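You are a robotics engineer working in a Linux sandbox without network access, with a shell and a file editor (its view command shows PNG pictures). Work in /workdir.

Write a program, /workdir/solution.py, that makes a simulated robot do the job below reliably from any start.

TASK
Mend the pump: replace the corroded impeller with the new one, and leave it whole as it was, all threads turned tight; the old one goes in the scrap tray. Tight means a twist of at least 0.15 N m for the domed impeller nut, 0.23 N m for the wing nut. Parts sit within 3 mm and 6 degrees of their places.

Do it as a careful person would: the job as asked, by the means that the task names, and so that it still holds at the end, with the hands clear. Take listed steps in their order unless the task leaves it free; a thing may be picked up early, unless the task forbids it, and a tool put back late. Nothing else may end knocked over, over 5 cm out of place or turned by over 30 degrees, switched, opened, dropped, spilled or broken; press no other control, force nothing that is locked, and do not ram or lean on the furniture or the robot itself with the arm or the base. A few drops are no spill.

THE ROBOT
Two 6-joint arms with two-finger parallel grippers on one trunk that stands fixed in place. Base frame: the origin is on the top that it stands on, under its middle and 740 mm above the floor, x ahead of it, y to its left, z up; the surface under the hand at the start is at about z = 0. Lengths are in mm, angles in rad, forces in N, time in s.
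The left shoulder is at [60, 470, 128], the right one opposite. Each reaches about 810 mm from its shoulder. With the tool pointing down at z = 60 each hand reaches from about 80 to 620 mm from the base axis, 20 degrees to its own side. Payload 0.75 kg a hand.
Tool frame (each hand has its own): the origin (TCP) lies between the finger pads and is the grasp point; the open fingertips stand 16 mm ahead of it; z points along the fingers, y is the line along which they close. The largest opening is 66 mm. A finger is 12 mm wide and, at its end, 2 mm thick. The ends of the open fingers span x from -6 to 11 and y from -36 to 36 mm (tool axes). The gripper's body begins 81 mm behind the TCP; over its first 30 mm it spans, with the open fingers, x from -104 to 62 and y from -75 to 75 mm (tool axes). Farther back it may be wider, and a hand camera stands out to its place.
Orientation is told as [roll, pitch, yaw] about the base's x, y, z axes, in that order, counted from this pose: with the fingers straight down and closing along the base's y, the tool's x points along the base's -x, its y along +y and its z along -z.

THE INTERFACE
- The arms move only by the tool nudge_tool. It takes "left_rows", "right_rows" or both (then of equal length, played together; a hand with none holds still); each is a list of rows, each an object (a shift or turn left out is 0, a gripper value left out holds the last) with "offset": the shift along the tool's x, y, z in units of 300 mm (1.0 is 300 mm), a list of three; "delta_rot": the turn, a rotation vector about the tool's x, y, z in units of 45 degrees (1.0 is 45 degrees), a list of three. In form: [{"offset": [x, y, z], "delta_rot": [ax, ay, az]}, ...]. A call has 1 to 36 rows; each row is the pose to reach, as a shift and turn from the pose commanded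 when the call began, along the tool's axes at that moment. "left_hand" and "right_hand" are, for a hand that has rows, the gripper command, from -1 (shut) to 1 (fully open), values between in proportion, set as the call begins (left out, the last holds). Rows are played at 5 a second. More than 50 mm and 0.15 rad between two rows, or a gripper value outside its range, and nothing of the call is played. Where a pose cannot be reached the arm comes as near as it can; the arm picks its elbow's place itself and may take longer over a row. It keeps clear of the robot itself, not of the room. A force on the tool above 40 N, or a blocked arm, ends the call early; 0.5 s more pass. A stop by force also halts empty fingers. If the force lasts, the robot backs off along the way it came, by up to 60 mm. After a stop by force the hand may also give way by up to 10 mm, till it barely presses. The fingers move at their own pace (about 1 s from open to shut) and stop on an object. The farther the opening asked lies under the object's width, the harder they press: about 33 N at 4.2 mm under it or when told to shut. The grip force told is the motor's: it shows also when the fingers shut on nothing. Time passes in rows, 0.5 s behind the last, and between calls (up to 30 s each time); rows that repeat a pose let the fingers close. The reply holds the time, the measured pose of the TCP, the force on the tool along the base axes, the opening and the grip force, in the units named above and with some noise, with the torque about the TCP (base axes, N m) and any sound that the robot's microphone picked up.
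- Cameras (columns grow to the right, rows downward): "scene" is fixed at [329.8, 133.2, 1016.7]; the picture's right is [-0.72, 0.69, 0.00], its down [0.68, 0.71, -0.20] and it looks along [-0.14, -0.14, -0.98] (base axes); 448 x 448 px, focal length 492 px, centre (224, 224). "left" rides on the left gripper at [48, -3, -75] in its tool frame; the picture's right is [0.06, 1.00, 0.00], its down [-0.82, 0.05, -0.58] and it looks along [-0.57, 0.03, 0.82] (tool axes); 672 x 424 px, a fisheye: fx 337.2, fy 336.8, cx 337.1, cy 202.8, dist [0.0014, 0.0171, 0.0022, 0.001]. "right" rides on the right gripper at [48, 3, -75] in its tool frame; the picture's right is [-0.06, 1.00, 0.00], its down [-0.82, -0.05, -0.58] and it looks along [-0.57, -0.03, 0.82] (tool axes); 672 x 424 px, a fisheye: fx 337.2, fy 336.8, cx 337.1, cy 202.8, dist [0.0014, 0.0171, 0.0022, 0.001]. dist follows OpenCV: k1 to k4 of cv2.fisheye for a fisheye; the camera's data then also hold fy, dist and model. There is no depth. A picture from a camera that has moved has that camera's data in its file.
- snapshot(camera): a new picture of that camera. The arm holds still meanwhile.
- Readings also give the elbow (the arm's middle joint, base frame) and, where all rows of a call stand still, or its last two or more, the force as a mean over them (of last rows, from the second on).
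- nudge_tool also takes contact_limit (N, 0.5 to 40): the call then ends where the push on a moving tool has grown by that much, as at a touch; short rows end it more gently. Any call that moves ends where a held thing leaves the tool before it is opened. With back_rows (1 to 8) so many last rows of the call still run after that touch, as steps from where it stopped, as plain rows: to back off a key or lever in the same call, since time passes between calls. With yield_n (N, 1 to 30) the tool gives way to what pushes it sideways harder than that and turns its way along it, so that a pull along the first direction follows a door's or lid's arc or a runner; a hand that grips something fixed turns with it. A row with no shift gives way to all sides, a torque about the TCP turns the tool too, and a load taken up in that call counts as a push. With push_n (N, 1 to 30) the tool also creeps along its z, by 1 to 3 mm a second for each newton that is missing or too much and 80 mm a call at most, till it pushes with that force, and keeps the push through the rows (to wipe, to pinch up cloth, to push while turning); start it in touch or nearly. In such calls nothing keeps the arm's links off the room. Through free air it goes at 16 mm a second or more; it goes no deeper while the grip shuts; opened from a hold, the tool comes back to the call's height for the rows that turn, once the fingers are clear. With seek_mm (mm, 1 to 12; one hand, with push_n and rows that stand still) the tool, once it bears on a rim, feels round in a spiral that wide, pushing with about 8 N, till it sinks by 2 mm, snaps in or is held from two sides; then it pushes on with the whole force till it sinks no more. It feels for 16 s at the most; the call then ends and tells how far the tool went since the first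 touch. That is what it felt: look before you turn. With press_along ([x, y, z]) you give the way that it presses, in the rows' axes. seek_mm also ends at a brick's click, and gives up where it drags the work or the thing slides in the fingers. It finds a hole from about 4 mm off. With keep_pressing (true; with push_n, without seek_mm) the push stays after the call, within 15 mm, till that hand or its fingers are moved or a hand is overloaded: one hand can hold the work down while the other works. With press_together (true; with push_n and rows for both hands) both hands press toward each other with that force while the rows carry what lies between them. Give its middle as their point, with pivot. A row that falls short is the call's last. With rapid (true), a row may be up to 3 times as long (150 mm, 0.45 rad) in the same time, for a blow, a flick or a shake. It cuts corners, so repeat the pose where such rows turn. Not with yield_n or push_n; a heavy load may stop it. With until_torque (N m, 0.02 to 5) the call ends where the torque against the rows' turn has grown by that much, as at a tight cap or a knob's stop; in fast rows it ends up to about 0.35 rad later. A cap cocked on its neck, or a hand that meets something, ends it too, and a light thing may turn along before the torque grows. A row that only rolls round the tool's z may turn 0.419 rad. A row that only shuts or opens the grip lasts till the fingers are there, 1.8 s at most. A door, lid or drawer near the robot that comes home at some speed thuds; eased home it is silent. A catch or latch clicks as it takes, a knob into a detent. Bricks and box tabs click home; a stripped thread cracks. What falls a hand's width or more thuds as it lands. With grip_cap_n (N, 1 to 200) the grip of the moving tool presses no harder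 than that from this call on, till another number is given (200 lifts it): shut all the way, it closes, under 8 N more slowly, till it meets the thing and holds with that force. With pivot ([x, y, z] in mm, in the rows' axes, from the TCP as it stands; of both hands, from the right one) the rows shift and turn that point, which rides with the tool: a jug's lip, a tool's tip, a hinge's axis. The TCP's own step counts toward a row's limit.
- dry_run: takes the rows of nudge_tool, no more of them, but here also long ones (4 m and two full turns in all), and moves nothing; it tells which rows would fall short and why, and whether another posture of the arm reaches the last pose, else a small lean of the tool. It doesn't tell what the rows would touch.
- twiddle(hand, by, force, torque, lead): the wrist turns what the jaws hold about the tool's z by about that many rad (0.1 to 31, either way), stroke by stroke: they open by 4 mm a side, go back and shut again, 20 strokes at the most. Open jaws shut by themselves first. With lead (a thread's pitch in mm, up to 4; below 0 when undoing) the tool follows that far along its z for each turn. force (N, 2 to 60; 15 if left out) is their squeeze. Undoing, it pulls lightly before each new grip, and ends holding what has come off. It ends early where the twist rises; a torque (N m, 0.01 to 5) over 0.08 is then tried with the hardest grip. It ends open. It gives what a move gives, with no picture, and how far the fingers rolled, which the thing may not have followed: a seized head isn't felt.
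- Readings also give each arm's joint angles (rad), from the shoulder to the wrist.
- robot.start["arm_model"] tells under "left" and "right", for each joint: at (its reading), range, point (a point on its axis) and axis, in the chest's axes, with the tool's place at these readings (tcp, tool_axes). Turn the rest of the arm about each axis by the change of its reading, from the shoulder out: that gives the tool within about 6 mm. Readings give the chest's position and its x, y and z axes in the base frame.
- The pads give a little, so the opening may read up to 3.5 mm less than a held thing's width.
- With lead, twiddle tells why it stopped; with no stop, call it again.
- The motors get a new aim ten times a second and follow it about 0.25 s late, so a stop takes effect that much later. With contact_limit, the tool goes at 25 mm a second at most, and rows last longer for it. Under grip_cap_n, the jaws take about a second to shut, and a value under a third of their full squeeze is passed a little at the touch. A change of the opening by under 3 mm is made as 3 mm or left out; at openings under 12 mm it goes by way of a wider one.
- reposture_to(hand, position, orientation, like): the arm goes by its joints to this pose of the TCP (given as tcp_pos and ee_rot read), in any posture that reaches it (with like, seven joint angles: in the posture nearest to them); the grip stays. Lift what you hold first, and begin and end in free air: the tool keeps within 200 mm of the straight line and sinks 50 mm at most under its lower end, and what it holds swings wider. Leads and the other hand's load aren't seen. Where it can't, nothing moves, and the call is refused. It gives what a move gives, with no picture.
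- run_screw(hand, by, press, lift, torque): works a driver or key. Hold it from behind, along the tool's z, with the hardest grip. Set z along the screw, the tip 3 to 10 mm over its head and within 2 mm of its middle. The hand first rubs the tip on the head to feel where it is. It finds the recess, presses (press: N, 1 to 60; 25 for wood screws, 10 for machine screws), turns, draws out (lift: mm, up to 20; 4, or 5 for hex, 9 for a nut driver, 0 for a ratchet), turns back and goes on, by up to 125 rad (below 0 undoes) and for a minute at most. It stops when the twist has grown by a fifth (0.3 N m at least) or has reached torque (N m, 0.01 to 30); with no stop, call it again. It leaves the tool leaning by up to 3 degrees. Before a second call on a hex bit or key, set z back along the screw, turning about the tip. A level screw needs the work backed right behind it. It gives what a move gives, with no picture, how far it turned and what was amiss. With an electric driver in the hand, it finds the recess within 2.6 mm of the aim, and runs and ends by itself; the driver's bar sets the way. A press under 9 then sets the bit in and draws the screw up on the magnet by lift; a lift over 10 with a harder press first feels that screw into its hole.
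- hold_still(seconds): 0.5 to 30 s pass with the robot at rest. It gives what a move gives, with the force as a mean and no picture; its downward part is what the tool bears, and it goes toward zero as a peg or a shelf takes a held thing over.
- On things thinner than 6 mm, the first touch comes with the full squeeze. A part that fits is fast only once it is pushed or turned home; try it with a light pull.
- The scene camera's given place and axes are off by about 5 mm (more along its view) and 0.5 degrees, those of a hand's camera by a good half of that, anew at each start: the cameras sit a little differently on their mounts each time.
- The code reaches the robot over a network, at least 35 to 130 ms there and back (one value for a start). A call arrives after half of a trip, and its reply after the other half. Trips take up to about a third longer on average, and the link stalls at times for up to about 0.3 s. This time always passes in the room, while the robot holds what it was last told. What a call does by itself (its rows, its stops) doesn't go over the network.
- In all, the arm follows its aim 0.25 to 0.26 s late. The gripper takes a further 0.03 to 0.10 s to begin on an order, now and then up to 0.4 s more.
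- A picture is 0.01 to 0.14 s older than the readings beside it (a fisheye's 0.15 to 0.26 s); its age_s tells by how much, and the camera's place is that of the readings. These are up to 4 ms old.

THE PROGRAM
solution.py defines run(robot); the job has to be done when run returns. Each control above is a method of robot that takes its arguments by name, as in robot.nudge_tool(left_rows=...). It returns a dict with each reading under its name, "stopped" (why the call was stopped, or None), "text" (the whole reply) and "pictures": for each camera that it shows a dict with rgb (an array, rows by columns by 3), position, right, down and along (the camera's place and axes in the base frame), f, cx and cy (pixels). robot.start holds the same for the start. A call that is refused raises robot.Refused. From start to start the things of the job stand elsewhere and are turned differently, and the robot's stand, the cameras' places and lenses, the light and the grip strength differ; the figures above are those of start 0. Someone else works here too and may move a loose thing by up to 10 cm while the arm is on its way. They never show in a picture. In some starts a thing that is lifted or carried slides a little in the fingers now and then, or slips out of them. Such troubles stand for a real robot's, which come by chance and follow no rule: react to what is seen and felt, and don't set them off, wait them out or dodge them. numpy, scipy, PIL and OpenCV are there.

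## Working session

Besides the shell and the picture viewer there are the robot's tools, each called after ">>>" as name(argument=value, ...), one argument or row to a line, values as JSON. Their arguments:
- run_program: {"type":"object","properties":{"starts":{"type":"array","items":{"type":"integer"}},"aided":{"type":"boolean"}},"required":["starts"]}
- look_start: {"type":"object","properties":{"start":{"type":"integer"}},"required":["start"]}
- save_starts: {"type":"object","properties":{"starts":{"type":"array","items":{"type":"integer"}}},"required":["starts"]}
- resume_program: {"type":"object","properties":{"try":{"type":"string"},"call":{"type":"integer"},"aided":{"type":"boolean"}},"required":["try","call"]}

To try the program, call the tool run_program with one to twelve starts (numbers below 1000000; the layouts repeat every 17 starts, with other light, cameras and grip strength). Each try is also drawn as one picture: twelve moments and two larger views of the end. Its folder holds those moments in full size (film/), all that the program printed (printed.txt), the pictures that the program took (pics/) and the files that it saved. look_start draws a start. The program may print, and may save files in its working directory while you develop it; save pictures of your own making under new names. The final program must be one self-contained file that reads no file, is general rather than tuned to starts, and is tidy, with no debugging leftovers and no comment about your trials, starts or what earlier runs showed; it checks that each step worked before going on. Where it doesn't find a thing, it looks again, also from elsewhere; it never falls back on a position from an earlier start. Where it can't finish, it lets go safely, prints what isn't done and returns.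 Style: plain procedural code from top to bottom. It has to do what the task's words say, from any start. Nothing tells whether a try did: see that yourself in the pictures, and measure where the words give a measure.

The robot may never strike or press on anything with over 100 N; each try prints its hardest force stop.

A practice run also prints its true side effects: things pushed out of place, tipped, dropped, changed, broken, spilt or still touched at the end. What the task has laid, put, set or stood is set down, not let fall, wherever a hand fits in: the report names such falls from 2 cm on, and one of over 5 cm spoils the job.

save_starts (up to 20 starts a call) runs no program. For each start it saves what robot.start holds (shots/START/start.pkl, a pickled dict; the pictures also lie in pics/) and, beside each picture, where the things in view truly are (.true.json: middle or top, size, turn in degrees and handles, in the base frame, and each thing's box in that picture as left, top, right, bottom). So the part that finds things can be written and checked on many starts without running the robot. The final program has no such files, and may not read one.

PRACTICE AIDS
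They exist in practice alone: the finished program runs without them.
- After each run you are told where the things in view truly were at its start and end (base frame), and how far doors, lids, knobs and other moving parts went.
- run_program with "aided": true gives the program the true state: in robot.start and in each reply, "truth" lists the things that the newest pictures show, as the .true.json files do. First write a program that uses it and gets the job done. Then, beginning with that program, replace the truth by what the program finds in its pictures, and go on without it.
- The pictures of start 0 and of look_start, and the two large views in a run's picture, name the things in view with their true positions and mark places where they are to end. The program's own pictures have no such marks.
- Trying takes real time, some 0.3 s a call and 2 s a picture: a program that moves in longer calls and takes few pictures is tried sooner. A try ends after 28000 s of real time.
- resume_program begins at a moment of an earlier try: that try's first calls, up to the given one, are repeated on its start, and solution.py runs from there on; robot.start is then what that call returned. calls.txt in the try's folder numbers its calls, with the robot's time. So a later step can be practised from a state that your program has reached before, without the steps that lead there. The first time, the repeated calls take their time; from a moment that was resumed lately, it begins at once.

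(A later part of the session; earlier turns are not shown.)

```bash
cd /workdir/dev; sed -n 901,1300p main.py
```

```text
    if abs(where(part)[2, 3] - T[2, 3]) > 6:
        raise Mishap('it does not come to stand')
    release(part)
    if not see_loose(look(hand), part, wide=T[2, 2] < 0.995):
        hunt(part)


def put_aside(part, hands):
    """Set the held part down on a free piece of bench that these hands can reach."""
    T = target_now(part, free_spot(part, hands))
    if T is None:
        raise Failed(f'the {part.name} cannot be set down')
    bare, taken = shows(hover(part, T, 60), 'bare', bulk((*T[:2, 3], part.room - 12, 0)))
    if bare < 0.7 and len(taken) > 8:
        S.clutter = np.vstack([S.clutter, taken + [0, 0, 40]])
        raise Mishap('its place on the bench is taken')
    set_down(part, T)


def plan_aside(part, hand, taker, rough):
    """The plan by which this hand can take the part to a free piece of bench that the taker reaches too."""
    try:
        return plan(part, hand, free_spot(part, {hand, taker}), rough)
    except Failed:
        return None, np.inf


def plan_drag(part):
    """The hand, its pose with the shut fingertips on the part's middle, and the shift that best draws the part into the open."""
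    p, edges = middle(part), apply(part.T, part.shape.edges[:, :3])
    p[2] = edges[np.argsort(norm(edges[:, :2] - p[:2], axis=1))[:len(edges) // 4], 2].max()
    points, walls = obstacles(part, *[nut for nut in (*S.wings, S.dome) if not nut.mounted]), tall_clutter()
    fences = surroundings(part, part.T)
    fences, spot, shifts = cKDTree(fences[fences[:, 2] < p[2] + 15, :2]), free_spot(part, [S.main]), []
    for shift in arc(O, 70, 0, 24)[:, :3]:
        room = fences.query(p[:2] + np.outer(np.linspace(0, 1, 8), shift[:2]))[0]
        if room.min() > room[0] - 5 and room[-1] > room[0] + 10:
            shifts.append((norm(p + shift - spot) / 40 - np.minimum(room, 70).mean() / 5, shift))
    poses = [(hand, downward(p, yaw) @ frame(R=rot([0, tilt, 0])) @ frame([-3.5, 0, -16.3]))
             for hand in HANDS for yaw in np.arange(24) * PI / 12 for tilt in np.arange(-5, 6) * 0.2]
    best, least = None, np.inf
    for cost, hand, T in sorted(((unease(hand, T, 0, points, walls), hand, T) for hand, T in poses), key=lambda option: option[0])[:60]:
        for more, shift in shifts:
            if cost + more < least and all(clearance(frame(s * shift) @ T, 0, points) > 2 for s in np.linspace(0, 1, 6)):
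                if all(within_reach(hand, pose) for pose in (T, backed(T, 40), frame(shift) @ T)):
                    best, least = (hand, T, shift), cost + more
    if best is None:
        lose(part, 'lies where no hand can get at it')
    return best


def drag_out(part):
    """Draw a part that cannot be gripped where it lies away from its neighbours."""
    (hand, T, shift), p = plan_drag(part), middle(part)
    travel(hand, backed(T, 30), 0)
    see_loose(look(hand), part)
    T = frame(middle(part) - p) @ T
    move(hand, backed(T, 5), 6)
    part.T, part.lost = frame(shift) @ part.T, True
    move(hand, raised(T, -7), 3, free=False)
    move(hand, frame(shift) @ raised(T, -7), 5, free=False)
    move(hand, backed(tool(hand), 40), 5, free=False)


def fetch(part, spot, hands=HANDS):
    """Get the part into one of these hands so that it can be brought to the spot or, with none, to its seat,
    by way of the bench if need be; gives its pose there."""
    taker = S.main if S.main in hands else hands[0]
    for tries in range(12):
        if part.hand:
            target = target_now(part, spot) if part.hand in hands else None
            if target is not None:
                return target
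            put_aside(part, {part.hand, taker})
        if part.lost:
            hunt(part)
        if part.mounted and part.threaded:
            unscrew(part)
            continue
        ways = [(hand, *plan(part, hand, spot)) for hand in hands]
        for rough in (False, True)[:1 + part.threaded]:
            if not any(hold for _, hold, _ in ways):
                ways = [(hand, *plan_aside(part, hand, taker, rough)) for hand in HANDS]
        hand, hold, _ = min(ways, key=lambda way: way[2] + (way[0] != taker) * (1 + 8 * tries))
        if hold is None:
            drag_out(part)
            continue
        hold.cost += 2
        take(part, hand, hold)
        hold.cost -= 2
    raise Failed(f'the {part.name} cannot be brought to its place')


def line_up(part, goal, z):
    """Bring the held part over its seat, its foot at the height z; goal(z) gives the tool's pose by what is known so far."""
    hand, seen = part.hand, False
    if part is S.casing:
        aside = (shoulder(hand) - pump_pose()[:3, 3]) * [1, 1, 0]
        travel(hand, frame(135 * aside / norm(aside)) @ goal(z + 18))
        seen = see_pump(look(hand))
    for above in (12, 3):
        travel(hand, goal(z + above))
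        seen = see_pump(look(hand)) or seen
        if askew(part, part.held):
            raise Mishap(f'the {part.name} has slid in the fingers')
    if not seen:
        raise Mishap('the pump cannot be made out')
    move(hand, goal(z), 4)
    trim(hand, goal(z), 2.5, part.held[:3, 3])


# ---------------------------------------------------------------- threads

def nut_pose(part, yaw):
    return downward(apply(where(part), [0, 0, part.pinch + PAD]), yaw)


def see_wings(pic, part, turns):
    """Find which way a wing nut on its stud is turned, of about these turns from how it was thought to be."""
    fit = fit_near(pic, part.shape, [swung(where(part), a) for a in turns], 12, [1.5, 1.5, 2, 0.015, 0.015, 0.1])
    if fit.score < 0.35:
        raise Mishap('its wings cannot be made out')
    part.turn = heading(fit.pose) - heading(seat(part))
    return heading(fit.pose)


def sweep(part, wings=None):
    """The lower yaw of a half turn over a nut that the wrist can make, as near along its wings as may be."""
    hand, points = S.main, obstacles(pump=False)
    ways = [(yaw, 0) for yaw in np.arange(24) * PI / 12] if wings is None else [
        (wings + k * PI + off, off) for k in (0, 1) for off in np.arange(-4, 5) * 0.06]
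    options = []
    for low, off in ways:
        wound = abs(wrap(S.arms[hand].q[5] - spin(hand) * (low + PI / 2 - heading(tool(hand)))))
        room = min(clearance(downward(apply(seat(part), [0, 0, 19]), low + a), part.opening, points) for a in np.linspace(0, PI, 7))
        options.append((100 * (wound + PI / 2 > 2.95) + 0.01 * (30 - room) ** 2 + 3 * abs(off) + 0.3 * wound, low))
    return min(options)[1]


def regrip(part, low, angle):
    """Open, roll to this angle of the sweep, centre the hand on the nut if it has strayed, and shut."""
    hand = S.main
    roll(hand, wrap(heading(tool(hand)) - low - PI / 2) + PI / 2 - angle, wait=3, opening=part.opening)
    goal = nut_pose(part, low + angle)
    if norm(apply(tool(hand), [0, 0, PAD]) - apply(goal, [0, 0, PAD])) > 1.5:
        trim(hand, goal, 1.0)
    shut_on(hand, part.width, over=8)


def lag(part, low):
    """How far a wing nut's wings have strayed from the ends of the sweep."""
    return 0.0 if part is S.dome else np.clip(wrap(heading(where(part)) - low, PI), -0.1, 0.1)


def stroke(part, angle, step=0.39, **options):
    """Turn the gripped nut along its thread; gives the twist felt at the end."""
    before = heading(tool(S.main))
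    reply = roll(S.main, angle, PITCH, step, **options)
    if reply[S.main + '_width'] < 10:
        raise Mishap('the fingers slid off the nut')
    part.left -= angle
    part.turn += heading(tool(S.main)) - before
    return reply[S.main + '_torque'][2] * np.sign(angle)


def comes_away(hand):
    """Pull lightly: whether the gripped nut follows."""
    free = urge(hand, tool(hand), 3)
    if not free:
        relax(hand)
    return free


def unscrew(part):
    """Take a nut off its thread; it ends in the hand."""
    hand, winged = S.main, part is not S.dome
    travel(hand, raised(nut_pose(part, bearing(hand, seat(part)[:3, 3]) + 0.6), 45), part.opening)
    pic = look(hand)
    see_pump(pic)
    if part.left > THREAD - 2 * PI and not back_on_pump(pic, part):
        lose(part, 'is no longer on its thread')
    low = sweep(part, see_wings(pic, part, np.arange(0, PI, 0.18)) if winged else None)
    travel(hand, raised(nut_pose(part, low), 28))
    if not see_pump(look(hand)):
        raise Mishap('the pump cannot be made out')
    move(hand, nut_pose(part, low), 7)
    trim(hand, nut_pose(part, low), 1.0)
    if winged:
        shut_on(hand, part.width)
        stroke(part, -1.2, 0.12)
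        angle = wrap(see_wings(look(hand), part, np.arange(-5, 2) * 0.14) - low - 1, PI) + 1
        regrip(part, low, np.clip(angle, 0, 1.5))
        stroke(part, np.clip(angle, 0, 1.5) - PI)
        part.left -= 1.2 - angle
    else:
        for tries in range(10):
            regrip(part, low, 0)
            if stroke(part, -0.36) < 0.13 and tries:
                break
            part.left -= 0.2
    while part.left < THREAD + 8 * PI:
        regrip(part, low, 0)
        stroke(part, lag(part, low) - PI)
        if part.left > THREAD - 1 and comes_away(hand):
            move(hand, raised(tool(hand), 10), 3, free=False)
            return take_over(part, hand, tool(hand) @ inv(grasp(part.pinch, 0, heading(tool(hand)) - heading(where(part)))))
    raise Failed(f'the {part.name} does not come off')


def run_down(part, low, step, rise):
    """Turn a nut in, in these steps near its seat, until the twist has risen by so much; gives the twist of the free thread."""
    idle, angle = [], 0.0
    while part.left > -3 * PI:
        if angle < 0.05:
            regrip(part, low, PI)
            angle = PI + lag(part, low)
        turn = min(angle, max(part.left - 0.5, step))
        twist_felt = stroke(part, turn, until_torque=0.35) if turn > step else stroke(part, turn, step)
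        angle -= turn
        if len(idle) > 2 and twist_felt > np.median(idle) + rise:
            if part.left > 2 * PI:
                raise Mishap('it binds before its seat')
            return np.median(idle)
        if turn > step:
            idle.append(twist_felt)
    raise Mishap('it does not come to bear')


def tighten_dome(part, low, idle):
    """The round nut slips in the fingers, so it gets their full twist in short strokes, each from a new grip."""
    firm = 0
    for tries in range(10):
        regrip(part, low, 1.0)
        firm += stroke(part, 0.36) > idle + 0.16
        if firm >= 3 and tries >= 3:
            return
    if not firm:
        print('The domed nut slips in the fingers and may not be tight enough.')


# ---------------------------------------------------------------- the job

def lay_aside(part):
    if part.lost:
        hunt(part)
    if part.mounted or part.hand or not in_the_open(part, part.T):
        fetch(part, free_spot(part, [S.main]), [S.main])
        put_aside(part, [S.main])


def scrap(part):
    """Set the part down in the tray, and see that the tray's floor lies all round it."""
    floor = lambda: np.array([*S.tray.T[:2, 3], 4])
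    if S.tray.lost:
        hunt(S.tray)
    hand = min(HANDS, key=lambda hand: norm(shoulder(hand) - floor()))
    T = fetch(part, floor(), [hand])
    if shows(hover(part, T, 110), 'red', bulk((*floor()[:2], 45, 0)))[0] < 0.6:
        hunt(S.tray)
        T = fetch(part, floor(), [hand])
    set_down(part, T)
    if shows(look(hand), 'red', arc(middle(part), 35, 4, 40)[:, :3])[0] < 0.6:
        hunt(S.tray)
        if (np.abs(apply(inv(S.tray.T), middle(part))[:2]) > [55, 45]).any():
            raise Mishap('it has missed the tray')


def push_on(part):
    """Slide the impeller over its key, or the casing over its studs, down to the seat."""
    fetch(part, None)
    hand = part.hand
    for x, y, turn in ((0, 0, 0), (0, 0, 0), (0.7, 0, 0.06), (-0.7, 0, -0.06), (0, 0.7, -0.12), (0, -0.7, 0.12)):
        offset = upright([x, y, 0], turn if part is S.new else 0.1 * turn)
        goal = lambda z: at_height(seat(part), z) @ offset @ inv(part.held)
        line_up(part, goal, STUD_TOP + 4)
        if part is S.new:
            move(hand, goal(129), 4)
            trim(hand, goal(129), 2.5, part.held[:3, 3])
        press(hand, 7)
        look(hand)
        if where(part)[2, 3] < part.seat[2] + 4.5:
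            break
        move(hand, at_height(tool(hand), goal(STUD_TOP + 10)[2, 3]), 4, free=False)
    else:
        put_aside(part, {hand, S.main})
        part.lost = True
        raise Mishap('it does not go down to its seat')
    release(part)
    if not seen_seated(part, hand):
        part.lost = True
        raise Mishap('it does not sit on its seat')


def screw_on(part):
    """Start a nut on its thread, run it down and tighten it."""
    hand = S.main
    fetch(part, None, [hand])
    low = sweep(part)
    for x, y in ((0, 0), (0, 0), (0.8, 0), (-0.8, 0), (0, 0.8), (0, -0.8)):
        goal = lambda z: downward([*seat(part)[:2, 3], z], low + PI) @ frame([x, y, 0] - part.held[:3, 3])
        line_up(part, goal, STUD_TOP + 4)
        press(hand, 5)
        roll(hand, PI, PITCH, 0.2)
        relax(hand)
        if not comes_away(hand):
            break
        move(hand, raised(tool(hand), 14), 4, free=False)
    else:
        put_aside(part, [hand])
        part.lost = True
        raise Mishap('it does not catch the thread')
    part.turn = heading(where(part)) - heading(seat(part))
    part.hand, part.mounted, part.left = None, True, THREAD - PI
    if part is S.dome:
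        tighten_dome(part, low, run_down(part, low, 0.4, 0.12))
    else:
        run_down(part, low, 0.12, 0.36)
    part.left = 0.0
    relax(hand, 4, opening=part.opening)
    move(hand, raised(tool(hand), 32), 10)
    if not seen_seated(part, hand):
        raise Mishap('it does not sit on its seat')
    part.left = 0.0


def back_off():
    """After a mishap: open the empty hands and rise clear. A load that is stuck fast is let go."""
    for hand in HANDS:
        part, z = load(hand), tool(hand)[2, 3]
        rise = min(50, level(part) - z)
        if rise > 5:
            if not part:
                relax(hand, 4, opening=max(41, S.now[hand + '_width'] + 12))
            force = move(hand, raised(tool(hand), rise), 6, free=False)[hand + '_wrist_force'][2]
            if part and force < -15 and tool(hand)[2, 3] < z + rise / 2:
                relax(hand, 2)
                lose(part, 'is stuck')


def persist(step, *arguments):
    """Do a step, over again after each mishap."""
    for tries in range(12):
        try:
            if tries:
                back_off()
            return step(*arguments)
        except (Mishap, ValueError, S.robot.Refused) as mishap:
            print(f'Mishap: {mishap}.')
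    raise Failed('it went wrong too often')


def clear_away():
    """Set down whatever is still held and take both hands out of the way."""
    for hand in HANDS:
        if load(hand):
            put_aside(load(hand), [hand])
    back_off()
    for hand in HANDS:
        travel(hand, home(hand))


def run(robot):
    wake(robot)
    list_things()
    steps = [('find the pump, the new impeller and the scrap tray', survey)]
    steps += [(f'take the {part.name} off', lay_aside, part) for part in (*S.wings, S.casing, S.dome)]
    steps += [('put the corroded impeller in the scrap tray', scrap, S.old), ('fit the new impeller', push_on, S.new),
              ('screw the domed nut on', screw_on, S.dome), ('put the casing back', push_on, S.casing)]
    steps += [('screw a wing nut on', screw_on, nut) for nut in S.wings]
    try:
        while steps:
            persist(*steps[0][1:])
            steps.pop(0)
            S.scenes[1:] = [persist(overview)]
        print('The pump is mended.')
    except Exception as trouble:
        print(f'Stopped: {trouble}. Not done: ' + '; '.join(step[0] for step in steps) + '.')
        try:
            persist(clear_away)
        except Exception:
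            print('The hands could not be taken clear.')
```

```bash
cd /workdir/dev; cat dbg.py; cat x39.py; cat jobs.txt; cat build.sh; cat lg.sh; cat vf.py; cat mont.py; cat s29.py
```

```text
# ---------------------------------------------------------------- debugging (never in the final program)
import pickle, sys, time, traceback
np.set_printoptions(precision=1, suppress=True, linewidth=190)
RESUME = None
D = SimpleNamespace(n=0, truth={}, step=-1, depth=0, pics=0, verbose=0, last=None)
_print = print
_log = open('log.txt', 'a', buffering=1)
def log(*a): _print(f"{D.n:4d} {S.now['t']:6.1f} " + '  ' * D.depth, *a, file=_log)
def print(*a):
    log('PRINT', *a); _print(f'[{D.n}]', *a)
    if sys.exc_info()[0] not in (None, Mishap, Failed): log(traceback.format_exc()); _print(traceback.format_exc()[-500:])
def pose_text(T): return f'{T[:3, 3]} yaw {np.degrees(heading(T)):.1f} lean {np.degrees(np.arccos(min(abs(T[2, 2]), 1))):.1f}'
def text_of(a):
    if isinstance(a, SimpleNamespace): return getattr(a, 'name', None) or (f'pic{getattr(a, "n", "")}' if hasattr(a, 'rgb') else 'ns')
    if isinstance(a, np.ndarray): return pose_text(a) if a.shape == (4, 4) else str(a)
    if isinstance(a, (list, tuple, set)): return '[' + ', '.join(map(text_of, a)) + ']' if len(a) < 4 else f'[{len(a)}]'
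    if isinstance(a, float): return f'{a:.2f}'
    if isinstance(a, dict): return ''
    return getattr(a, '__name__', None) or str(a)
def show(h):
    r = S.now
    return f"{h[0]} {pose_text(tool(h))} q6 {S.arms[h].q[5]:.2f} F {r[h+'_wrist_force']} T {r[h+'_torque']} w {r[h+'_width']} g {r[h+'_gripper_force']}"
def note_truth(reply):
    for t in reply.get('truth', []):
        if 'centre' not in t: continue
        v = (*t['centre'], t['yaw'], t.get('tilt'))
        known = D.truth.setdefault(t['name'], [])
        if v not in known[-3:]:
            known.append(v); log('      TRUTH', t['name'], v)
class Counted:
    def __init__(self, robot): self.robot, self.start, self.Refused = robot, robot.start, robot.Refused
    def __getattr__(self, name):
        def f(**a):
            r = getattr(self.robot, name)(**a); D.n += 1
            pickle.dump((D.n, name, a, {k: v for k, v in r.items() if k not in ('pictures', 'text')}), open('replies.pkl', 'ab'))
            note_truth(r)
            more = [l for l in r['text'].split('\n') if not l.startswith(('t:', 'left', 'right', 'chest', 'stops so far'))] if name != 'snapshot' else []
            if r.get('stopped') or more: log('      !!', r.get('stopped'), more)
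            return r
        return f
_wake, _list_things, _persist, _snapshot, _search, _run = wake, list_things, persist, snapshot, search, run
def wake(robot):
    if RESUME: robot.start['pictures'] = pickle.load(open('/workdir/dev/startpics.pkl', 'rb'))
    _wake(Counted(robot)); note_truth(robot.start)
def list_things():
    _list_things()
    if RESUME:
        f = open(f'/workdir/runs/{RESUME[0]}/states.pkl', 'rb')
        while True:
            n, step, st = pickle.load(f)
            if n == RESUME[1]: break
        fresh = [vars(t) for t in S.things]
        st.setdefault('scenes', [None]); st.setdefault('dice', S.dice); vars(S).update(st); [vars(a).setdefault('grip', 0) for a in S.arms.values()]; D.n, D.skip = n, RESUME[2] if len(RESUME) > 2 else step
        for t, f in zip(S.things, fresh):
            vars(t).update({k: v for k, v in f.items() if k not in ('T', 'hand', 'held', 'lost', 'left', 'mounted', 'turn', 'tried') or k not in vars(t)})
def persist(step, *a):
    if step is overview: return S.scenes[-1] if RESUME and D.step < D.skip else _persist(step)
    D.step += 1
    if RESUME and D.step < D.skip: return
    if RESUME and D.step == D.skip and S.scenes[0] is None:
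        import glob
        first = overview_plain(); first.rgb = cv2.imread(sorted(glob.glob(f'/workdir/runs/{RESUME[0]}/pics/0*_scene.png'))[1])[:, :, ::-1]
        first.tones = cv2.GaussianBlur(16 * np.sqrt(first.rgb.astype(np.float32) + 4), (0, 0), 0.7)
        keep = [(t.mounted, t.left) for t in S.things]; S.casing.mounted = True
        fit = fit_near(first, pump_shape(), [pump_pose()], 26, [12, 12, 8, 0.005, 0.005, 0.01]); first.pose = pump_pose() @ inv(fit.T)
        for t, k in zip(S.things, keep): t.mounted, t.left = k
        S.scenes = [first]; S.scenes.append(overview())
    if RESUME and D.step == D.skip and 'prepare' in globals(): prepare()
    if D.step >= globals().get('LAST', 99): raise SystemExit
    pickle.dump((D.n, D.step, {k: v for k, v in vars(S).items() if k not in ('robot', 'now')}), open('states.pkl', 'ab'))
    log(f'======== step {D.step}', step.__name__, *map(text_of, a), f'cpu {time.process_time():.0f}')
    return _persist(step, *a)
def overview_plain(): return snapshot('scene')
def snapshot(camera):
    pic = _snapshot(camera); pic.n = D.n
    pickle.dump({k: v for k, v in vars(pic).items() if k not in ('tones', 'grain', 'rgb', 'tints')} | dict(x=S.x.copy(), t=S.now['t']), open('pics.pkl', 'ab'))
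    return pic
def search(pic, guesses, thing, reach, spread, tries=4):
    fit = _search(pic, guesses, thing, reach, spread, tries); D.last = fit
    name = next((k for k, v in globals().items() if v is thing), 'pump')
    log(f'  fit {name} pic{getattr(pic, "n", "")} score {fit.score:.2f} n {fit.count} {pose_text(pic.pose @ fit.T)} off {untwist(inv(guesses[0]) @ fit.T, thing.middle) * [1, 1, 1, 57, 57, 57] if len(guesses) == 1 else ""}')
    if fit.count: pickle.dump((getattr(pic, 'n', 0), name, fit.T, fit.edges, fit.score), open('fits.pkl', 'ab'))
    return fit
def traced(name, enter=True, after=None):
    inner = globals()[name]
    def outer(*a, **k):
        if enter: log('>', name, *map(text_of, a)); D.depth += 1
        try: r = inner(*a, **k)
        finally: D.depth -= enter
        if after: log('<' if enter else '-', name, *([] if enter else map(text_of, a)), '=>', text_of(r), after(*a))
        return r
    outer.__name__ = name
    globals()[name] = outer
for _n in ('hunt', 'inspect', 'take', 'set_down', 'put_aside', 'unscrew', 'run_down', 'tighten_dome', 'back_off', 'release', 'hover', 'drag_out'): traced(_n)
for _n in ('newcomers', 'plan', 'plan_drag', 'free_spot', 'target_now', 'sweep', 'back_on_pump', 'see_loose', 'find', 'keyed_side'): traced(_n, False, lambda *a: '')
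for _n in ('travel', 'press', 'comes_away'): traced(_n, False, lambda h, *a: '| ' + show(h))
traced('trim', False, lambda h, goal, w, p=(0, 0, 15): f'| miss {gap(tool(h) @ frame(p), goal @ frame(p)) * [1, 1, 1, 57, 57, 57]}')
traced('shut_on', False, lambda h, *a: show(h))
traced('stroke', False, lambda p, *a: f'left {p.left / PI:.2f}pi ' + show(S.main))
traced('line_up', True, lambda p, *a: pose_text(inv(seat(p)) @ where(p)))
def run(robot):
    try: _run(robot)
    except SystemExit: pass
    except Exception:
        log(traceback.format_exc()); _print(traceback.format_exc()[-600:])
    pickle.dump((D.n, 99, {k: v for k, v in vars(S).items() if k not in ('robot', 'now')}), open('states.pkl', 'ab'))
    _print(f"end t {S.now['t']} calls {D.n} cpu {time.process_time():.0f}")
RESUME = ('067_start352', 324, 5)
LAST = 6
def prepare():
    jobs = open('/workdir/dev/jobs.txt').read().split('\n')
    open('/workdir/dev/jobs.txt', 'w').write('\n'.join(jobs[1:]))
    a, r = map(float, jobs[0].split())
    hand = 'left'
    call('hold_still', seconds=0.5); lose_aim(hand)
    start = at_height(tool(hand), 190.5)
    move(hand, start, free=False)
    move(hand, frame([r * np.cos(np.radians(a)), r * np.sin(np.radians(a)), 0]) @ start, free=False)
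    relax(hand, 4, opening=42)
    S.old.T, S.old.mounted, S.old.lost = upright(tool(hand)[:3, 3] - [0, 0, 30]), False, True
    call('hold_still', seconds=1.5)
    print(jobs[0], D.truth['corroded impeller'][-1])
86 20
#!/bin/sh
# build.sh [dbg [experiment]]
cd /workdir
cat dev/core.py dev/main.py > dev/prog.py
if [ -n "$1" ]; then cat dev/prog.py dev/dbg.py $2 > solution.py; else cp dev/prog.py solution.py; fi
#!/bin/sh
# lg.sh run from to [grep -v pattern]
awk -v a=$2 -v b=$3 '$1>=a && $1<=b' /workdir/runs/$1/log.txt | sed -E "s/\{'stopped.*\} \|/|/; s/  +/ /g" | grep -v "stops so far\|TRUTH \(pump\|twenty\|scrap\)\|free_spot\|${4:-zzzz}" | cut -c1-${W:-170}
"""vf.py run half n...: the fits of these pictures"""
from o2 import *
run, half = sys.argv[1], float(sys.argv[2]); pics = pictures(run); fits = unpickle(rundir(run) + '/fits.pkl'); ims = []
size = 320
for n in map(int, sys.argv[3:]):
    p = ready(pics[n])
    for k, name, T, edges, score in [f for f in fits if f[0] == n]:
        c = apply(T, edges[:, :3].mean(0)); uv = project(p, c)[0]; s = size / (2 * (half if name not in ('pump', 'TRAY', 'CASING') else 85) * p.f[0] / norm(c))
        A = np.array([[s, 0, size / 2 - s * uv[0]], [0, s, size / 2 - s * uv[1]]])
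        im = cv2.warpAffine(np.ascontiguousarray(p.rgb[:, :, ::-1]), A, (size, size), flags=cv2.INTER_CUBIC)
        for u, v in project(p, apply(T, edges[:, :3])) @ A[:, :2].T + A[:, 2]: cv2.circle(im, (int(round(u)), int(round(v))), 1, (0, 255, 0), -1)
        cv2.putText(im, f'{n} {name} {score:.2f} {len(edges)}', (2, 14), 0, .5, (255, 255, 255)); ims.append(im)
sheet(ims, 5)
import sys, numpy as np
from PIL import Image, ImageDraw
# usage: mont.py out cols scale files...
out, cols, sc = sys.argv[1], int(sys.argv[2]), float(sys.argv[3])
ims=[]
for f in sys.argv[4:]:
    crop=None
    if '@' in f:
        f,c=f.split('@'); crop=tuple(map(int,c.split(',')))
    im=Image.open(f).convert('RGB')
    if crop: im=im.crop(crop)
    im=im.resize((int(im.width*sc),int(im.height*sc)),Image.LANCZOS if sc<1 else Image.BICUBIC)
    ImageDraw.Draw(im).text((3,3),'/'.join(f.split('/')[-3:]).replace('pics/',''),fill=(0,255,0))
    ims.append(im)
w=max(i.width for i in ims);h=max(i.height for i in ims)
rows=(len(ims)+cols-1)//cols
M=Image.new('RGB',(w*cols,h*rows))
for k,i in enumerate(ims): M.paste(i,((k%cols)*w,(k//cols)*h))
M.save(out)
from s28 import *
import os
def evaluate(runs, show=True, step=1):
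    rows=[]; ims=[]
    for run,n,p,t in list(cases(runs))[::step]:
        load_state(run,n); S.dice=np.random.default_rng(n)
        d=S.dome; d.hand=None; d.mounted=False; d.lost=False
        for w in S.things:
            if w.hand: w.T,w.hand=frame([900,0,0]),None
        d.T=upright(np.array(t['centre'])+[2,-2,-10]); t0=time.time()
        ok=see_loose(p,d,wide=True)
        a=d.T[:3,2]; el=np.degrees(np.arccos(np.clip(a[2],-1,1))); az=np.degrees(np.arctan2(a[1],a[0]))
        err=abs(wrap(az-t['yaw']-90,180)) if t['tilt']==90 else 0
        good=ok and abs(el-t['tilt'])<8 and err<12
        rows.append((good,ok))
        txt=f"{'ok' if good else 'BAD'} el {el:.0f} az {az:.0f} e{err:.0f}"
        if show: print(run,n,ok,t['tilt'],txt,(middle(d)-t['centre']).round(1),f'{time.time()-t0:.1f}s')
        ims.append(crop(p,inv(p.pose)@d.T,d.shape,20,180,mid=(0,0,10),gain=1.4)); cv2.putText(ims[-1],txt,(2,174),0,.4,(0,255,255) if good else (0,0,255))
    print('good',sum(r[0] for r in rows),'seen',sum(r[1] for r in rows),'of',len(rows))
    sheet(ims,8)
if __name__=='__main__': evaluate(sys.argv[1:] or ['060_start324','057_start330','030_start0','029_start0'])
```

```bash
cd /workdir/dev; ls ../runs/091_start352/pics | grep png | tail -40; ls ../runs/092_start352/pics | grep png | tail -30; W=200 ./lg.sh 091_start352 324 420 "fit pump\|travel" | head -120
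```

```text
393_scene.png
395_right.png
400_scene.png
402_right.png
404_right.png
407_left.png
409_left.png
411_left.png
425_scene.png
429_scene.png
434_scene.png
439_scene.png
444_scene.png
449_scene.png
393_scene.png
395_right.png
399_left.png
402_scene.png
404_right.png
407_left.png
410_scene.png
412_left.png
414_left.png
416_left.png
424_left.png
427_left.png
429_left.png
437_left.png
438_left.png
441_scene.png
 326 634.7 TRUTH corroded impeller (142.0, -21.0, 174.0, 96.0, 1)
 327 635.6 TRUTH corroded impeller (150.0, 7.0, 173.0, 96.0, 0)
 328 637.0 TRUTH corroded impeller (147.0, 2.0, 127.0, 109.0, 54)
 329 640.5 PRINT 76 30 (147.0, 2.0, 127.0, 109.0, 54)
 329 640.5 ======== step 5 scrap corroded impeller cpu 1
 329 640.5 > hunt corroded impeller
 332 646.5 TRUTH shaft seal (140.0, -20.0, 103.0, 96.0, 0)
 332 646.5 - newcomers corroded impeller => [[147.4 -22.7 120. ]] 
 332 646.5 > inspect corroded impeller
 334 651.1 fit WING_NUT pic334 score 0.00 n 0 [ 258.8 -158. 1.6] yaw -91.1 lean 0.0 off [-0. 0. 0. 0. -0. 0.]
 334 651.1 fit WING_NUT pic334 score 0.59 n 197 [ 178.3 -290.2 -0.4] yaw -92.0 lean 0.4 off [ 1.4 -2.2 -1. -0.1 -0.4 -2.4]
 334 651.1 fit DOMED_NUT pic334 score 0.75 n 112 [ 187.8 -209.8 0.8] yaw -0.5 lean 0.3 off [-2.3 -0.9 -0.8 -0.2 -0.2 0. ]
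 334 651.1 fit IMPELLER pic334 score 0.46 n 134 [272. 254.3 3.2] yaw 16.9 lean 0.0 off [ 0.6 1.6 1.3 -0. -0. -0.1]
 334 651.1 fit IMPELLER pic334 score 0.22 n 321 [148.8 -12.5 112.8] yaw 2.0 lean 1.0 off [ 1.5 10. 2.8 0.9 0.6 2. ]
 334 651.1 fit IMPELLER pic334 score 0.26 n 347 [128.3 -19.4 104.6] yaw 21.3 lean 1.1 off 
 334 651.1 fit IMPELLER pic334 score 0.43 n 148 [127.4 -20.9 122.4] yaw 52.6 lean 0.3 off 
 334 651.1 fit IMPELLER pic334 score 0.47 n 150 [127.1 -19.3 128.6] yaw 3.9 lean 15.7 off 
 334 651.1 fit IMPELLER pic334 score 0.55 n 148 [126.8 -19.6 130.6] yaw 12.8 lean 2.9 off 
 334 651.1 fit IMPELLER pic334 score 0.57 n 149 [126.8 -19.6 130.9] yaw 12.9 lean 2.2 off 
 334 651.1 fit IMPELLER pic334 score 0.55 n 148 [126.8 -19.6 130.8] yaw 18.6 lean 1.8 off 
 334 651.1 - see_loose pic334 corroded impeller => False 
 336 663.5 PRINT Mishap: the left hand does not get where it is sent.
 336 663.5 > back_off
 336 663.5 > hunt corroded impeller
 339 668.4 - newcomers corroded impeller => [[147.4 -22.7 120. ]] 
 339 668.4 > inspect corroded impeller
 341 673.0 fit WING_NUT pic341 score 0.66 n 187 [ 257. -159.5 -0.1] yaw -90.5 lean 0.5 off [ 1.5 -1.9 -1.8 0.5 0. 0.6]
 341 673.0 fit WING_NUT pic341 score 0.00 n 0 [ 180.5 -288.7 0.7] yaw -89.5 lean 0.0 off [ 0. 0. 0. -0. 0. 0.]
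 341 673.0 fit DOMED_NUT pic341 score 0.00 n 0 [ 190. -208.9 1.6] yaw -0.5 lean 0.0 off [ 0. -0. 0. 0. 0. 0.]
 341 673.0 fit IMPELLER pic341 score 0.64 n 246 [272.7 255.8 2.8] yaw 17.4 lean 0.4 off [1.9 2.8 0.8 0.3 0.2 0.4]
 341 673.0 fit IMPELLER pic341 score 0.21 n 322 [147.9 -10.8 108.5] yaw 0.7 lean 0.7 off [ 0.5 12. -1.5 -0.7 0.1 0.7]
 341 673.0 fit IMPELLER pic341 score 0.23 n 333 [141.5 -9.1 106.2] yaw 40.9 lean 0.6 off 
 341 673.0 fit IMPELLER pic341 score 0.38 n 148 [128.6 -15.6 127. ] yaw 15.9 lean 0.4 off 
 341 673.0 fit IMPELLER pic341 score 0.48 n 149 [128.2 -14.6 123.9] yaw 32.4 lean 25.6 off 
 341 673.0 fit IMPELLER pic341 score 0.48 n 152 [128.2 -15.1 123. ] yaw 3.5 lean 31.9 off 
 341 673.0 fit IMPELLER pic341 score 0.46 n 151 [128.3 -15. 123.1] yaw 20.5 lean 29.8 off 
 341 673.0 fit IMPELLER pic341 score 0.46 n 149 [128. -14.3 124.6] yaw 34.5 lean 27.3 off 
 341 673.0 - see_loose pic341 corroded impeller => False 
 343 679.5 fit IMPELLER pic343 score 0.20 n 349 [132.9 -23.2 106.5] yaw 86.9 lean 0.0 off [-2.2 4.1 -0.5 -0. 0. -3.9]
 343 679.5 - back_on_pump pic343 corroded impeller => False 
 343 679.5 fit WING_NUT pic343 score 0.67 n 186 [ 256.7 -159.5 0.4] yaw -90.2 lean 0.5 off [ 1.5 -2.2 -1.3 0.5 0.2 0.9]
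 343 679.5 fit WING_NUT pic343 score 0.44 n 196 [ 178. -286.3 -3.8] yaw -90.9 lean 0.1 off [-2.4 -2.6 -4.5 -0. -0.1 -1.4]
 343 679.5 fit DOMED_NUT pic343 score 0.65 n 112 [ 187.8 -209.7 1.1] yaw -0.5 lean 0.2 off [-2.2 -0.8 -0.5 -0.2 -0.1 0. ]
 343 679.5 fit IMPELLER pic343 score 0.00 n 0 [271.8 252.5 2. ] yaw 17.0 lean 0.0 off [ 0. 0. 0. -0. -0. 0.]
 343 679.5 fit IMPELLER pic343 score 0.30 n 66 [101. -25.9 0. ] yaw 23.2 lean 0.2 off 
 343 679.5 fit IMPELLER pic343 score 0.25 n 51 [102.9 -20.1 19.5] yaw 50.4 lean 0.0 off 
 343 679.5 fit IMPELLER pic343 score 0.31 n 348 [142.8 -0.5 126.2] yaw 36.8 lean 0.6 off 
 343 679.5 fit IMPELLER pic343 score 0.50 n 156 [131.1 -5.8 144.8] yaw 38.3 lean 0.2 off 
 343 679.5 - find corroded impeller [pic343] [147.4 -22.7 120. ] 200 => True 
 343 679.5 > inspect corroded impeller
 346 689.5 fit WING_NUT pic346 score 0.56 n 185 [ 257.2 -159.1 -0.7] yaw -90.5 lean 0.6 off [ 1.2 -1.7 -2.3 0.5 0.3 0.6]
 346 689.5 fit WING_NUT pic346 score 0.32 n 192 [ 196.5 -273. -18.1] yaw -81.9 lean 0.3 off [-15.5 16.1 -18.7 0.3 0.1 7.6]
 346 689.5 fit DOMED_NUT pic346 score 0.56 n 111 [ 187.8 -209.7 0.1] yaw -0.5 lean 0.0 off [-2.2 -0.8 -1.5 -0. 0. 0. ]
 346 689.5 fit IMPELLER pic346 score 0.00 n 0 [271.8 252.5 2. ] yaw 17.0 lean 0.0 off [-0. 0. 0. 0. 0. -0.]
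 346 689.5 fit IMPELLER pic346 score 0.25 n 168 [121.9 -1.8 137. ] yaw 31.7 lean 0.7 off [ 4.5 9. 7.8 -0.6 -0.4 6.6]
 346 689.5 fit IMPELLER pic346 score 0.29 n 331 [124.2 -1. 118.7] yaw -1.5 lean 1.8 off 
 346 689.5 fit IMPELLER pic346 score 0.48 n 158 [122.9 5.9 131. ] yaw 9.4 lean 1.2 off 
 346 689.5 fit IMPELLER pic346 score 0.49 n 157 [123.1 5.7 131.2] yaw -0.4 lean 2.1 off 
 346 689.5 fit IMPELLER pic346 score 0.48 n 161 [123.2 5.5 132.1] yaw 45.6 lean 1.6 off 
 346 689.5 fit IMPELLER pic346 score 0.50 n 156 [123. 6. 131.7] yaw -7.2 lean 2.2 off 
 346 689.5 fit IMPELLER pic346 score 0.49 n 156 [123. 5.9 131.7] yaw -6.8 lean 2.7 off 
 346 689.5 - see_loose pic346 corroded impeller => True 
 346 689.5 - plan corroded impeller left [109.2 165.6 4. ] => [ns, 59.14] 
 346 689.5 > take corroded impeller left ns
 348 697.4 fit WING_NUT pic348 score 0.00 n 0 [ 258.8 -158. 1.6] yaw -91.1 lean 0.0 off [-0. 0. -0. 0. 0. -0.]
 348 697.4 fit WING_NUT pic348 score 0.59 n 196 [ 178.1 -289.7 -0.9] yaw -91.1 lean 0.3 off [ 1. -2.5 -1.5 0.2 0.1 -1.6]
 348 697.4 fit DOMED_NUT pic348 score 0.67 n 110 [ 187.8 -208.7 0.6] yaw -0.5 lean 0.3 off [-2.3 0.2 -1. -0.2 -0.2 -0. ]
 348 697.4 fit IMPELLER pic348 score 0.00 n 0 [271.8 252.5 2. ] yaw 17.0 lean 0.0 off [ 0. 0. -0. -0. 0. 0.]
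 348 697.4 fit IMPELLER pic348 score 0.38 n 148 [130.5 8.6 130.2] yaw -10.8 lean 0.9 off [-6.6 3.7 1.5 0.4 0.8 4. ]
 348 697.4 - see_loose pic348 corroded impeller => True 
 350 699.3 fit WING_NUT pic350 score 0.00 n 0 [ 258.8 -158. 1.6] yaw -91.1 lean 0.0 off [-0. -0. 0. 0. 0. -0.]
 350 699.3 fit WING_NUT pic350 score 0.63 n 179 [ 178.3 -289.9 -0.5] yaw -90.7 lean 0.1 off [ 1.2 -2.3 -1.1 -0. -0.1 -1.1]
 350 699.3 fit DOMED_NUT pic350 score 0.21 n 62 [ 207. -203. -1.5] yaw -0.5 lean 0.1 off [16.9 6. -3.1 -0. -0.1 0. ]
 350 699.3 fit IMPELLER pic350 score 0.00 n 0 [271.8 252.5 2. ] yaw 17.0 lean 0.0 off [ 0. -0. 0. 0. 0. -0.]
 350 699.3 fit IMPELLER pic350 score 0.38 n 148 [134.1 8.6 127.8] yaw -10.6 lean 0.6 off [-3.8 0.8 2.4 -0.3 -0.5 -0.2]
 350 699.3 - see_loose pic350 corroded impeller => True 
 351 699.3 TRUTH corroded impeller (149.0, 2.0, 127.0, 107.0, 53)
 357 707.0 - trim left [134.6 10.5 136.5] yaw -100.6 lean 20.6 1.00 => None | miss [-0.3 0.2 1.6 -0.3 0.9 1. ]
 358 707.0 TRUTH corroded impeller (147.0, 4.0, 128.0, 110.0, 59)
 358 708.5 PRINT Mishap: the fingers closed to 41.4 mm instead of 55.
 358 708.5 > back_off
 359 708.5 TRUTH corroded impeller (145.0, 10.0, 123.0, 107.0, 48)
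 360 709.9 TRUTH corroded impeller (149.0, 14.0, 118.0, 83.0, 28)
 360 712.5 > hunt corroded impeller
 363 718.4 - newcomers corroded impeller => [[150.4 -8.1 120. ]] 
 364 722.3 PRINT Mishap: the left hand does not get where it is sent.
 364 722.3 > back_off
 364 722.3 > hunt corroded impeller
 367 727.1 - newcomers corroded impeller => [[150.5 -7.9 120. ]] 
 368 731.1 PRINT Mishap: the left hand does not get where it is sent.
 368 731.1 > back_off
 368 731.1 > hunt corroded impeller
 369 735.0 PRINT Mishap: the left hand does not get where it is sent.
 369 735.0 > back_off
 369 735.0 > hunt corroded impeller
 372 737.5 - newcomers corroded impeller => [[150.4 -8. 120. ]] 
 373 741.5 PRINT Mishap: the left hand does not get where it is sent.
 373 741.5 > back_off
 373 741.5 > hunt corroded impeller
 374 745.2 PRINT Mishap: the left hand does not get where it is sent.
 374 745.2 > back_off
 374 745.2 > hunt corroded impeller
 377 747.8 - newcomers corroded impeller => [[150.6 -8.1 120. ]] 
 378 751.8 PRINT Mishap: the left hand does not get where it is sent.
 378 751.8 > back_off
 378 751.8 > hunt corroded impeller
 379 755.4 PRINT Mishap: the left hand does not get where it is sent.
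 379 755.4 > back_off
 379 755.4 > hunt corroded impeller
 382 758.0 - newcomers corroded impeller => [[150.6 -7.9 120. ]] 
 383 762.0 PRINT Mishap: the left hand does not get where it is sent.
 383 762.0 > back_off
 383 762.0 > hunt corroded impeller
 384 765.7 PRINT Mishap: the left hand does not get where it is sent.
 384 765.7 > back_off
 384 765.7 > hunt corroded impeller
 387 768.2 - newcomers corroded impeller => [[150.7 -8.2 120. ]] 
 388 772.2 PRINT Mishap: the left hand does not get where it is sent.
 388 772.2 PRINT Stopped: it went wrong too often. Not done: put the corroded impeller in the scrap tray; fit the new impeller; screw the domed nut on; put the casing back; screw a wing nut on; screw 
```

```bash
cd /workdir/dev; cat o2.py; cat s28.py
```

```text
"""Offline helpers on the whole program."""
import sys, pickle, glob, time
sys.path.insert(0, '/workdir/dev')
import prog
from prog import *
np.set_printoptions(precision=2, suppress=True, linewidth=170)
def unpickle(f):
    f, out = open(f, 'rb'), []
    while True:
        try: out.append(pickle.load(f))
        except (EOFError, pickle.UnpicklingError): return out
def rundir(run): return sorted(glob.glob(f'/workdir/runs/{run}'))[0]
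def pictures(run):
    out = []
    for r in unpickle(rundir(run) + '/pics.pkl'):
        p = SimpleNamespace(**r); p.rgb = cv2.imdecode(r['jpg'], 1); p.grain = p.tints = None
        p.tones = cv2.GaussianBlur(16 * np.sqrt(p.rgb.astype(np.float32) + 4), (0, 0), 0.7)
        p.name = f'{run}:{len(out)}'; out.append(p)
    return out
def old_survey(k):
    run = f'023_start{k}' if k < 12 else f'024_start{k}'
    st = unpickle(rundir(run) + '/states.pkl')[-1][1]; vars(S).update(st); S.dice = np.random.default_rng(0)
    for o in (0, 14): S.P[o + 3, o + 3] = S.P[o + 4, o + 4] = 0.05 ** 2; S.P[o + 5, o + 5] = 0.06 ** 2
    truth = {t['name']: t for n, name, a, r in unpickle(rundir(run) + '/replies.pkl') for t in r.get('truth', [])}
    return pictures(run), truth
def crop(pic, T, thing=None, half=22, size=300, mid=(0, 0, 0), gain=1, text=''):
    c = apply(T, mid); uv = project(pic, c)[0]; k = size / (2 * half * pic.f[0] / norm(c))
    A = np.array([[k, 0, size / 2 - k * uv[0]], [0, k, size / 2 - k * uv[1]]])
    im = cv2.warpAffine(np.ascontiguousarray(np.clip(pic.rgb[:, :, ::-1] * float(gain), 0, 255).astype(np.uint8)), A, (size, size), flags=cv2.INTER_CUBIC)
    if thing is not None:
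        M = in_view(pic, T, thing)
        if len(M):
            for u, v in project(pic, apply(T, M[:, :3])) @ A[:, :2].T + A[:, 2]: cv2.circle(im, (int(round(u)), int(round(v))), 0, (0, 255, 0), -1)
    cv2.putText(im, pic.name + ' ' + text, (2, 12), 0, .4, (255, 255, 255)); return im
def sheet(ims, cols, name='/tmp/m.png'):
    ims = list(ims) + [np.zeros_like(ims[0])] * (-len(ims) % cols)
    cv2.imwrite(name, np.vstack([np.hstack(ims[i:i + cols]) for i in range(0, len(ims), cols)]))
def draw_map(marks=(), text=''):
    im = np.full((350, 420, 3), 255, np.uint8); px = lambda p: (int(210 - p[1] * .4), int(230 - p[0] * .4))
    for p in obstacles(): cv2.circle(im, px(p), 1, (int(200 - min(p[2], 200)), 160, int(min(p[2], 255))), -1)
    for p, r in marks: cv2.circle(im, px(p), int(r * .4), (255, 0, 0), 1)
    cv2.putText(im, text, (2, 12), 0, .5, (0, 0, 0)); return im
def pictures(run):
    out = {}
    files = sorted((f for f in glob.glob(rundir(run) + '/pics/*.png') if '/000_' not in f), key=lambda f: int(f.split('/')[-1].split('_')[0]))
    records = unpickle(rundir(run) + '/pics.pkl'); files = files[-len(records):]
    for r in records:
        p = SimpleNamespace(**r); p.grain = p.tints = None
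        p.file = None if 'jpg' in r else files[len(out)]
        p.name = f'{run}:{getattr(p, "n", len(out))}'; out[getattr(p, 'n', len(out))] = p
        if 'jpg' in r: p.rgb = cv2.imdecode(r['jpg'], 1); ready(p)
    return out if p.file else list(out.values())
def ready(p):
    if p.file: p.rgb = np.ascontiguousarray(cv2.imread(p.file)[:, :, ::-1])
    p.tones = cv2.GaussianBlur(16 * np.sqrt(p.rgb.astype(np.float32) + 4), (0, 0), 0.7)
    return p
def state(run, n):
    """The state at the start of the step that holds call n."""
    st = [s for s in unpickle(rundir(run) + '/states.pkl') if s[0] <= n][-1]; vars(S).update(st[2]); return st[:2]
from s9 import *
def cases(runs):
    for run in runs:
        pics=pictures(run)
        for n,name,args,r in unpickle(rundir(run)+'/replies.pkl'):
            if name!='snapshot' or args['camera']=='scene' or n not in pics: continue
            for t in r.get('truth',[]):
                if t['name'].startswith('domed') and 'centre' in t and t['centre'][2]<12 and t.get('tilt',0)>8:
                    p=ready(pics[n]); c=apply(inv(p.pose),t['centre'])
                    if p.width>25 and norm(c)<190 and c[2]>0 and in_picture(p,project(p,c),20)[0]: yield run,n,ready(p),t
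if __name__=='__main__':
    ims=[]
    for run,n,p,t in list(cases(['060_start324','057_start330']))[::2]+list(cases(['030_start0']))[::5]:
        load_state(run,n)
        T=inv(p.pose)@frame(t['centre'])
        ims.append(crop(p,T,None,20,240,gain=1.6,text=f"{t['yaw']} {t['tilt']}"))
        red,yellow,light=cv2.split(tints(p)-S.wood[p.hand])
        q=SimpleNamespace(**vars(p)); q.rgb=np.dstack([np.clip(60-300*(red+yellow),0,255)]*3)
        ims.append(crop(q,T,None,20,240))
    sheet(ims,6)
```

```bash
cd /workdir/dev; P=../runs/091_start352/pics; Q=../runs/092_start352/pics; python mont.py /tmp/m.png 3 0.7 $P/395_right.png $P/402_right.png $P/404_right.png $P/407_left.png $Q/395_right.png $Q/399_left.png $Q/404_right.png $Q/407_left.png $Q/412_left.png; grep TRUTH.corroded ../runs/092_start352/log.txt | head; grep -c . ../runs/092_start352/log.txt
```

```text
   0  633.4        TRUTH corroded impeller (141.0, -20.0, 149.0, 96.0, 1)
 326  634.6        TRUTH corroded impeller (142.0, -21.0, 173.0, 96.0, 1)
 327  635.6        TRUTH corroded impeller (142.0, 34.0, 173.0, 96.0, 0)
 328  637.0        TRUTH corroded impeller (277.0, 59.0, 10.0, 156.0, 180)
 362  724.8          TRUTH corroded impeller (278.0, 59.0, 10.0, 156.0, 180)
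 364  726.4          TRUTH corroded impeller (278.0, 70.0, 47.0, 156.0, 179)
 365  728.5          TRUTH corroded impeller (125.0, 169.0, 127.0, 103.0, 179)
 367  732.2            TRUTH corroded impeller (110.0, 164.0, 31.0, 104.0, 179)
 369  735.0          TRUTH corroded impeller (114.0, 166.0, 18.0, 106.0, 180)
 370  736.8          TRUTH corroded impeller (113.0, 167.0, 14.0, 105.0, 180)
149
```

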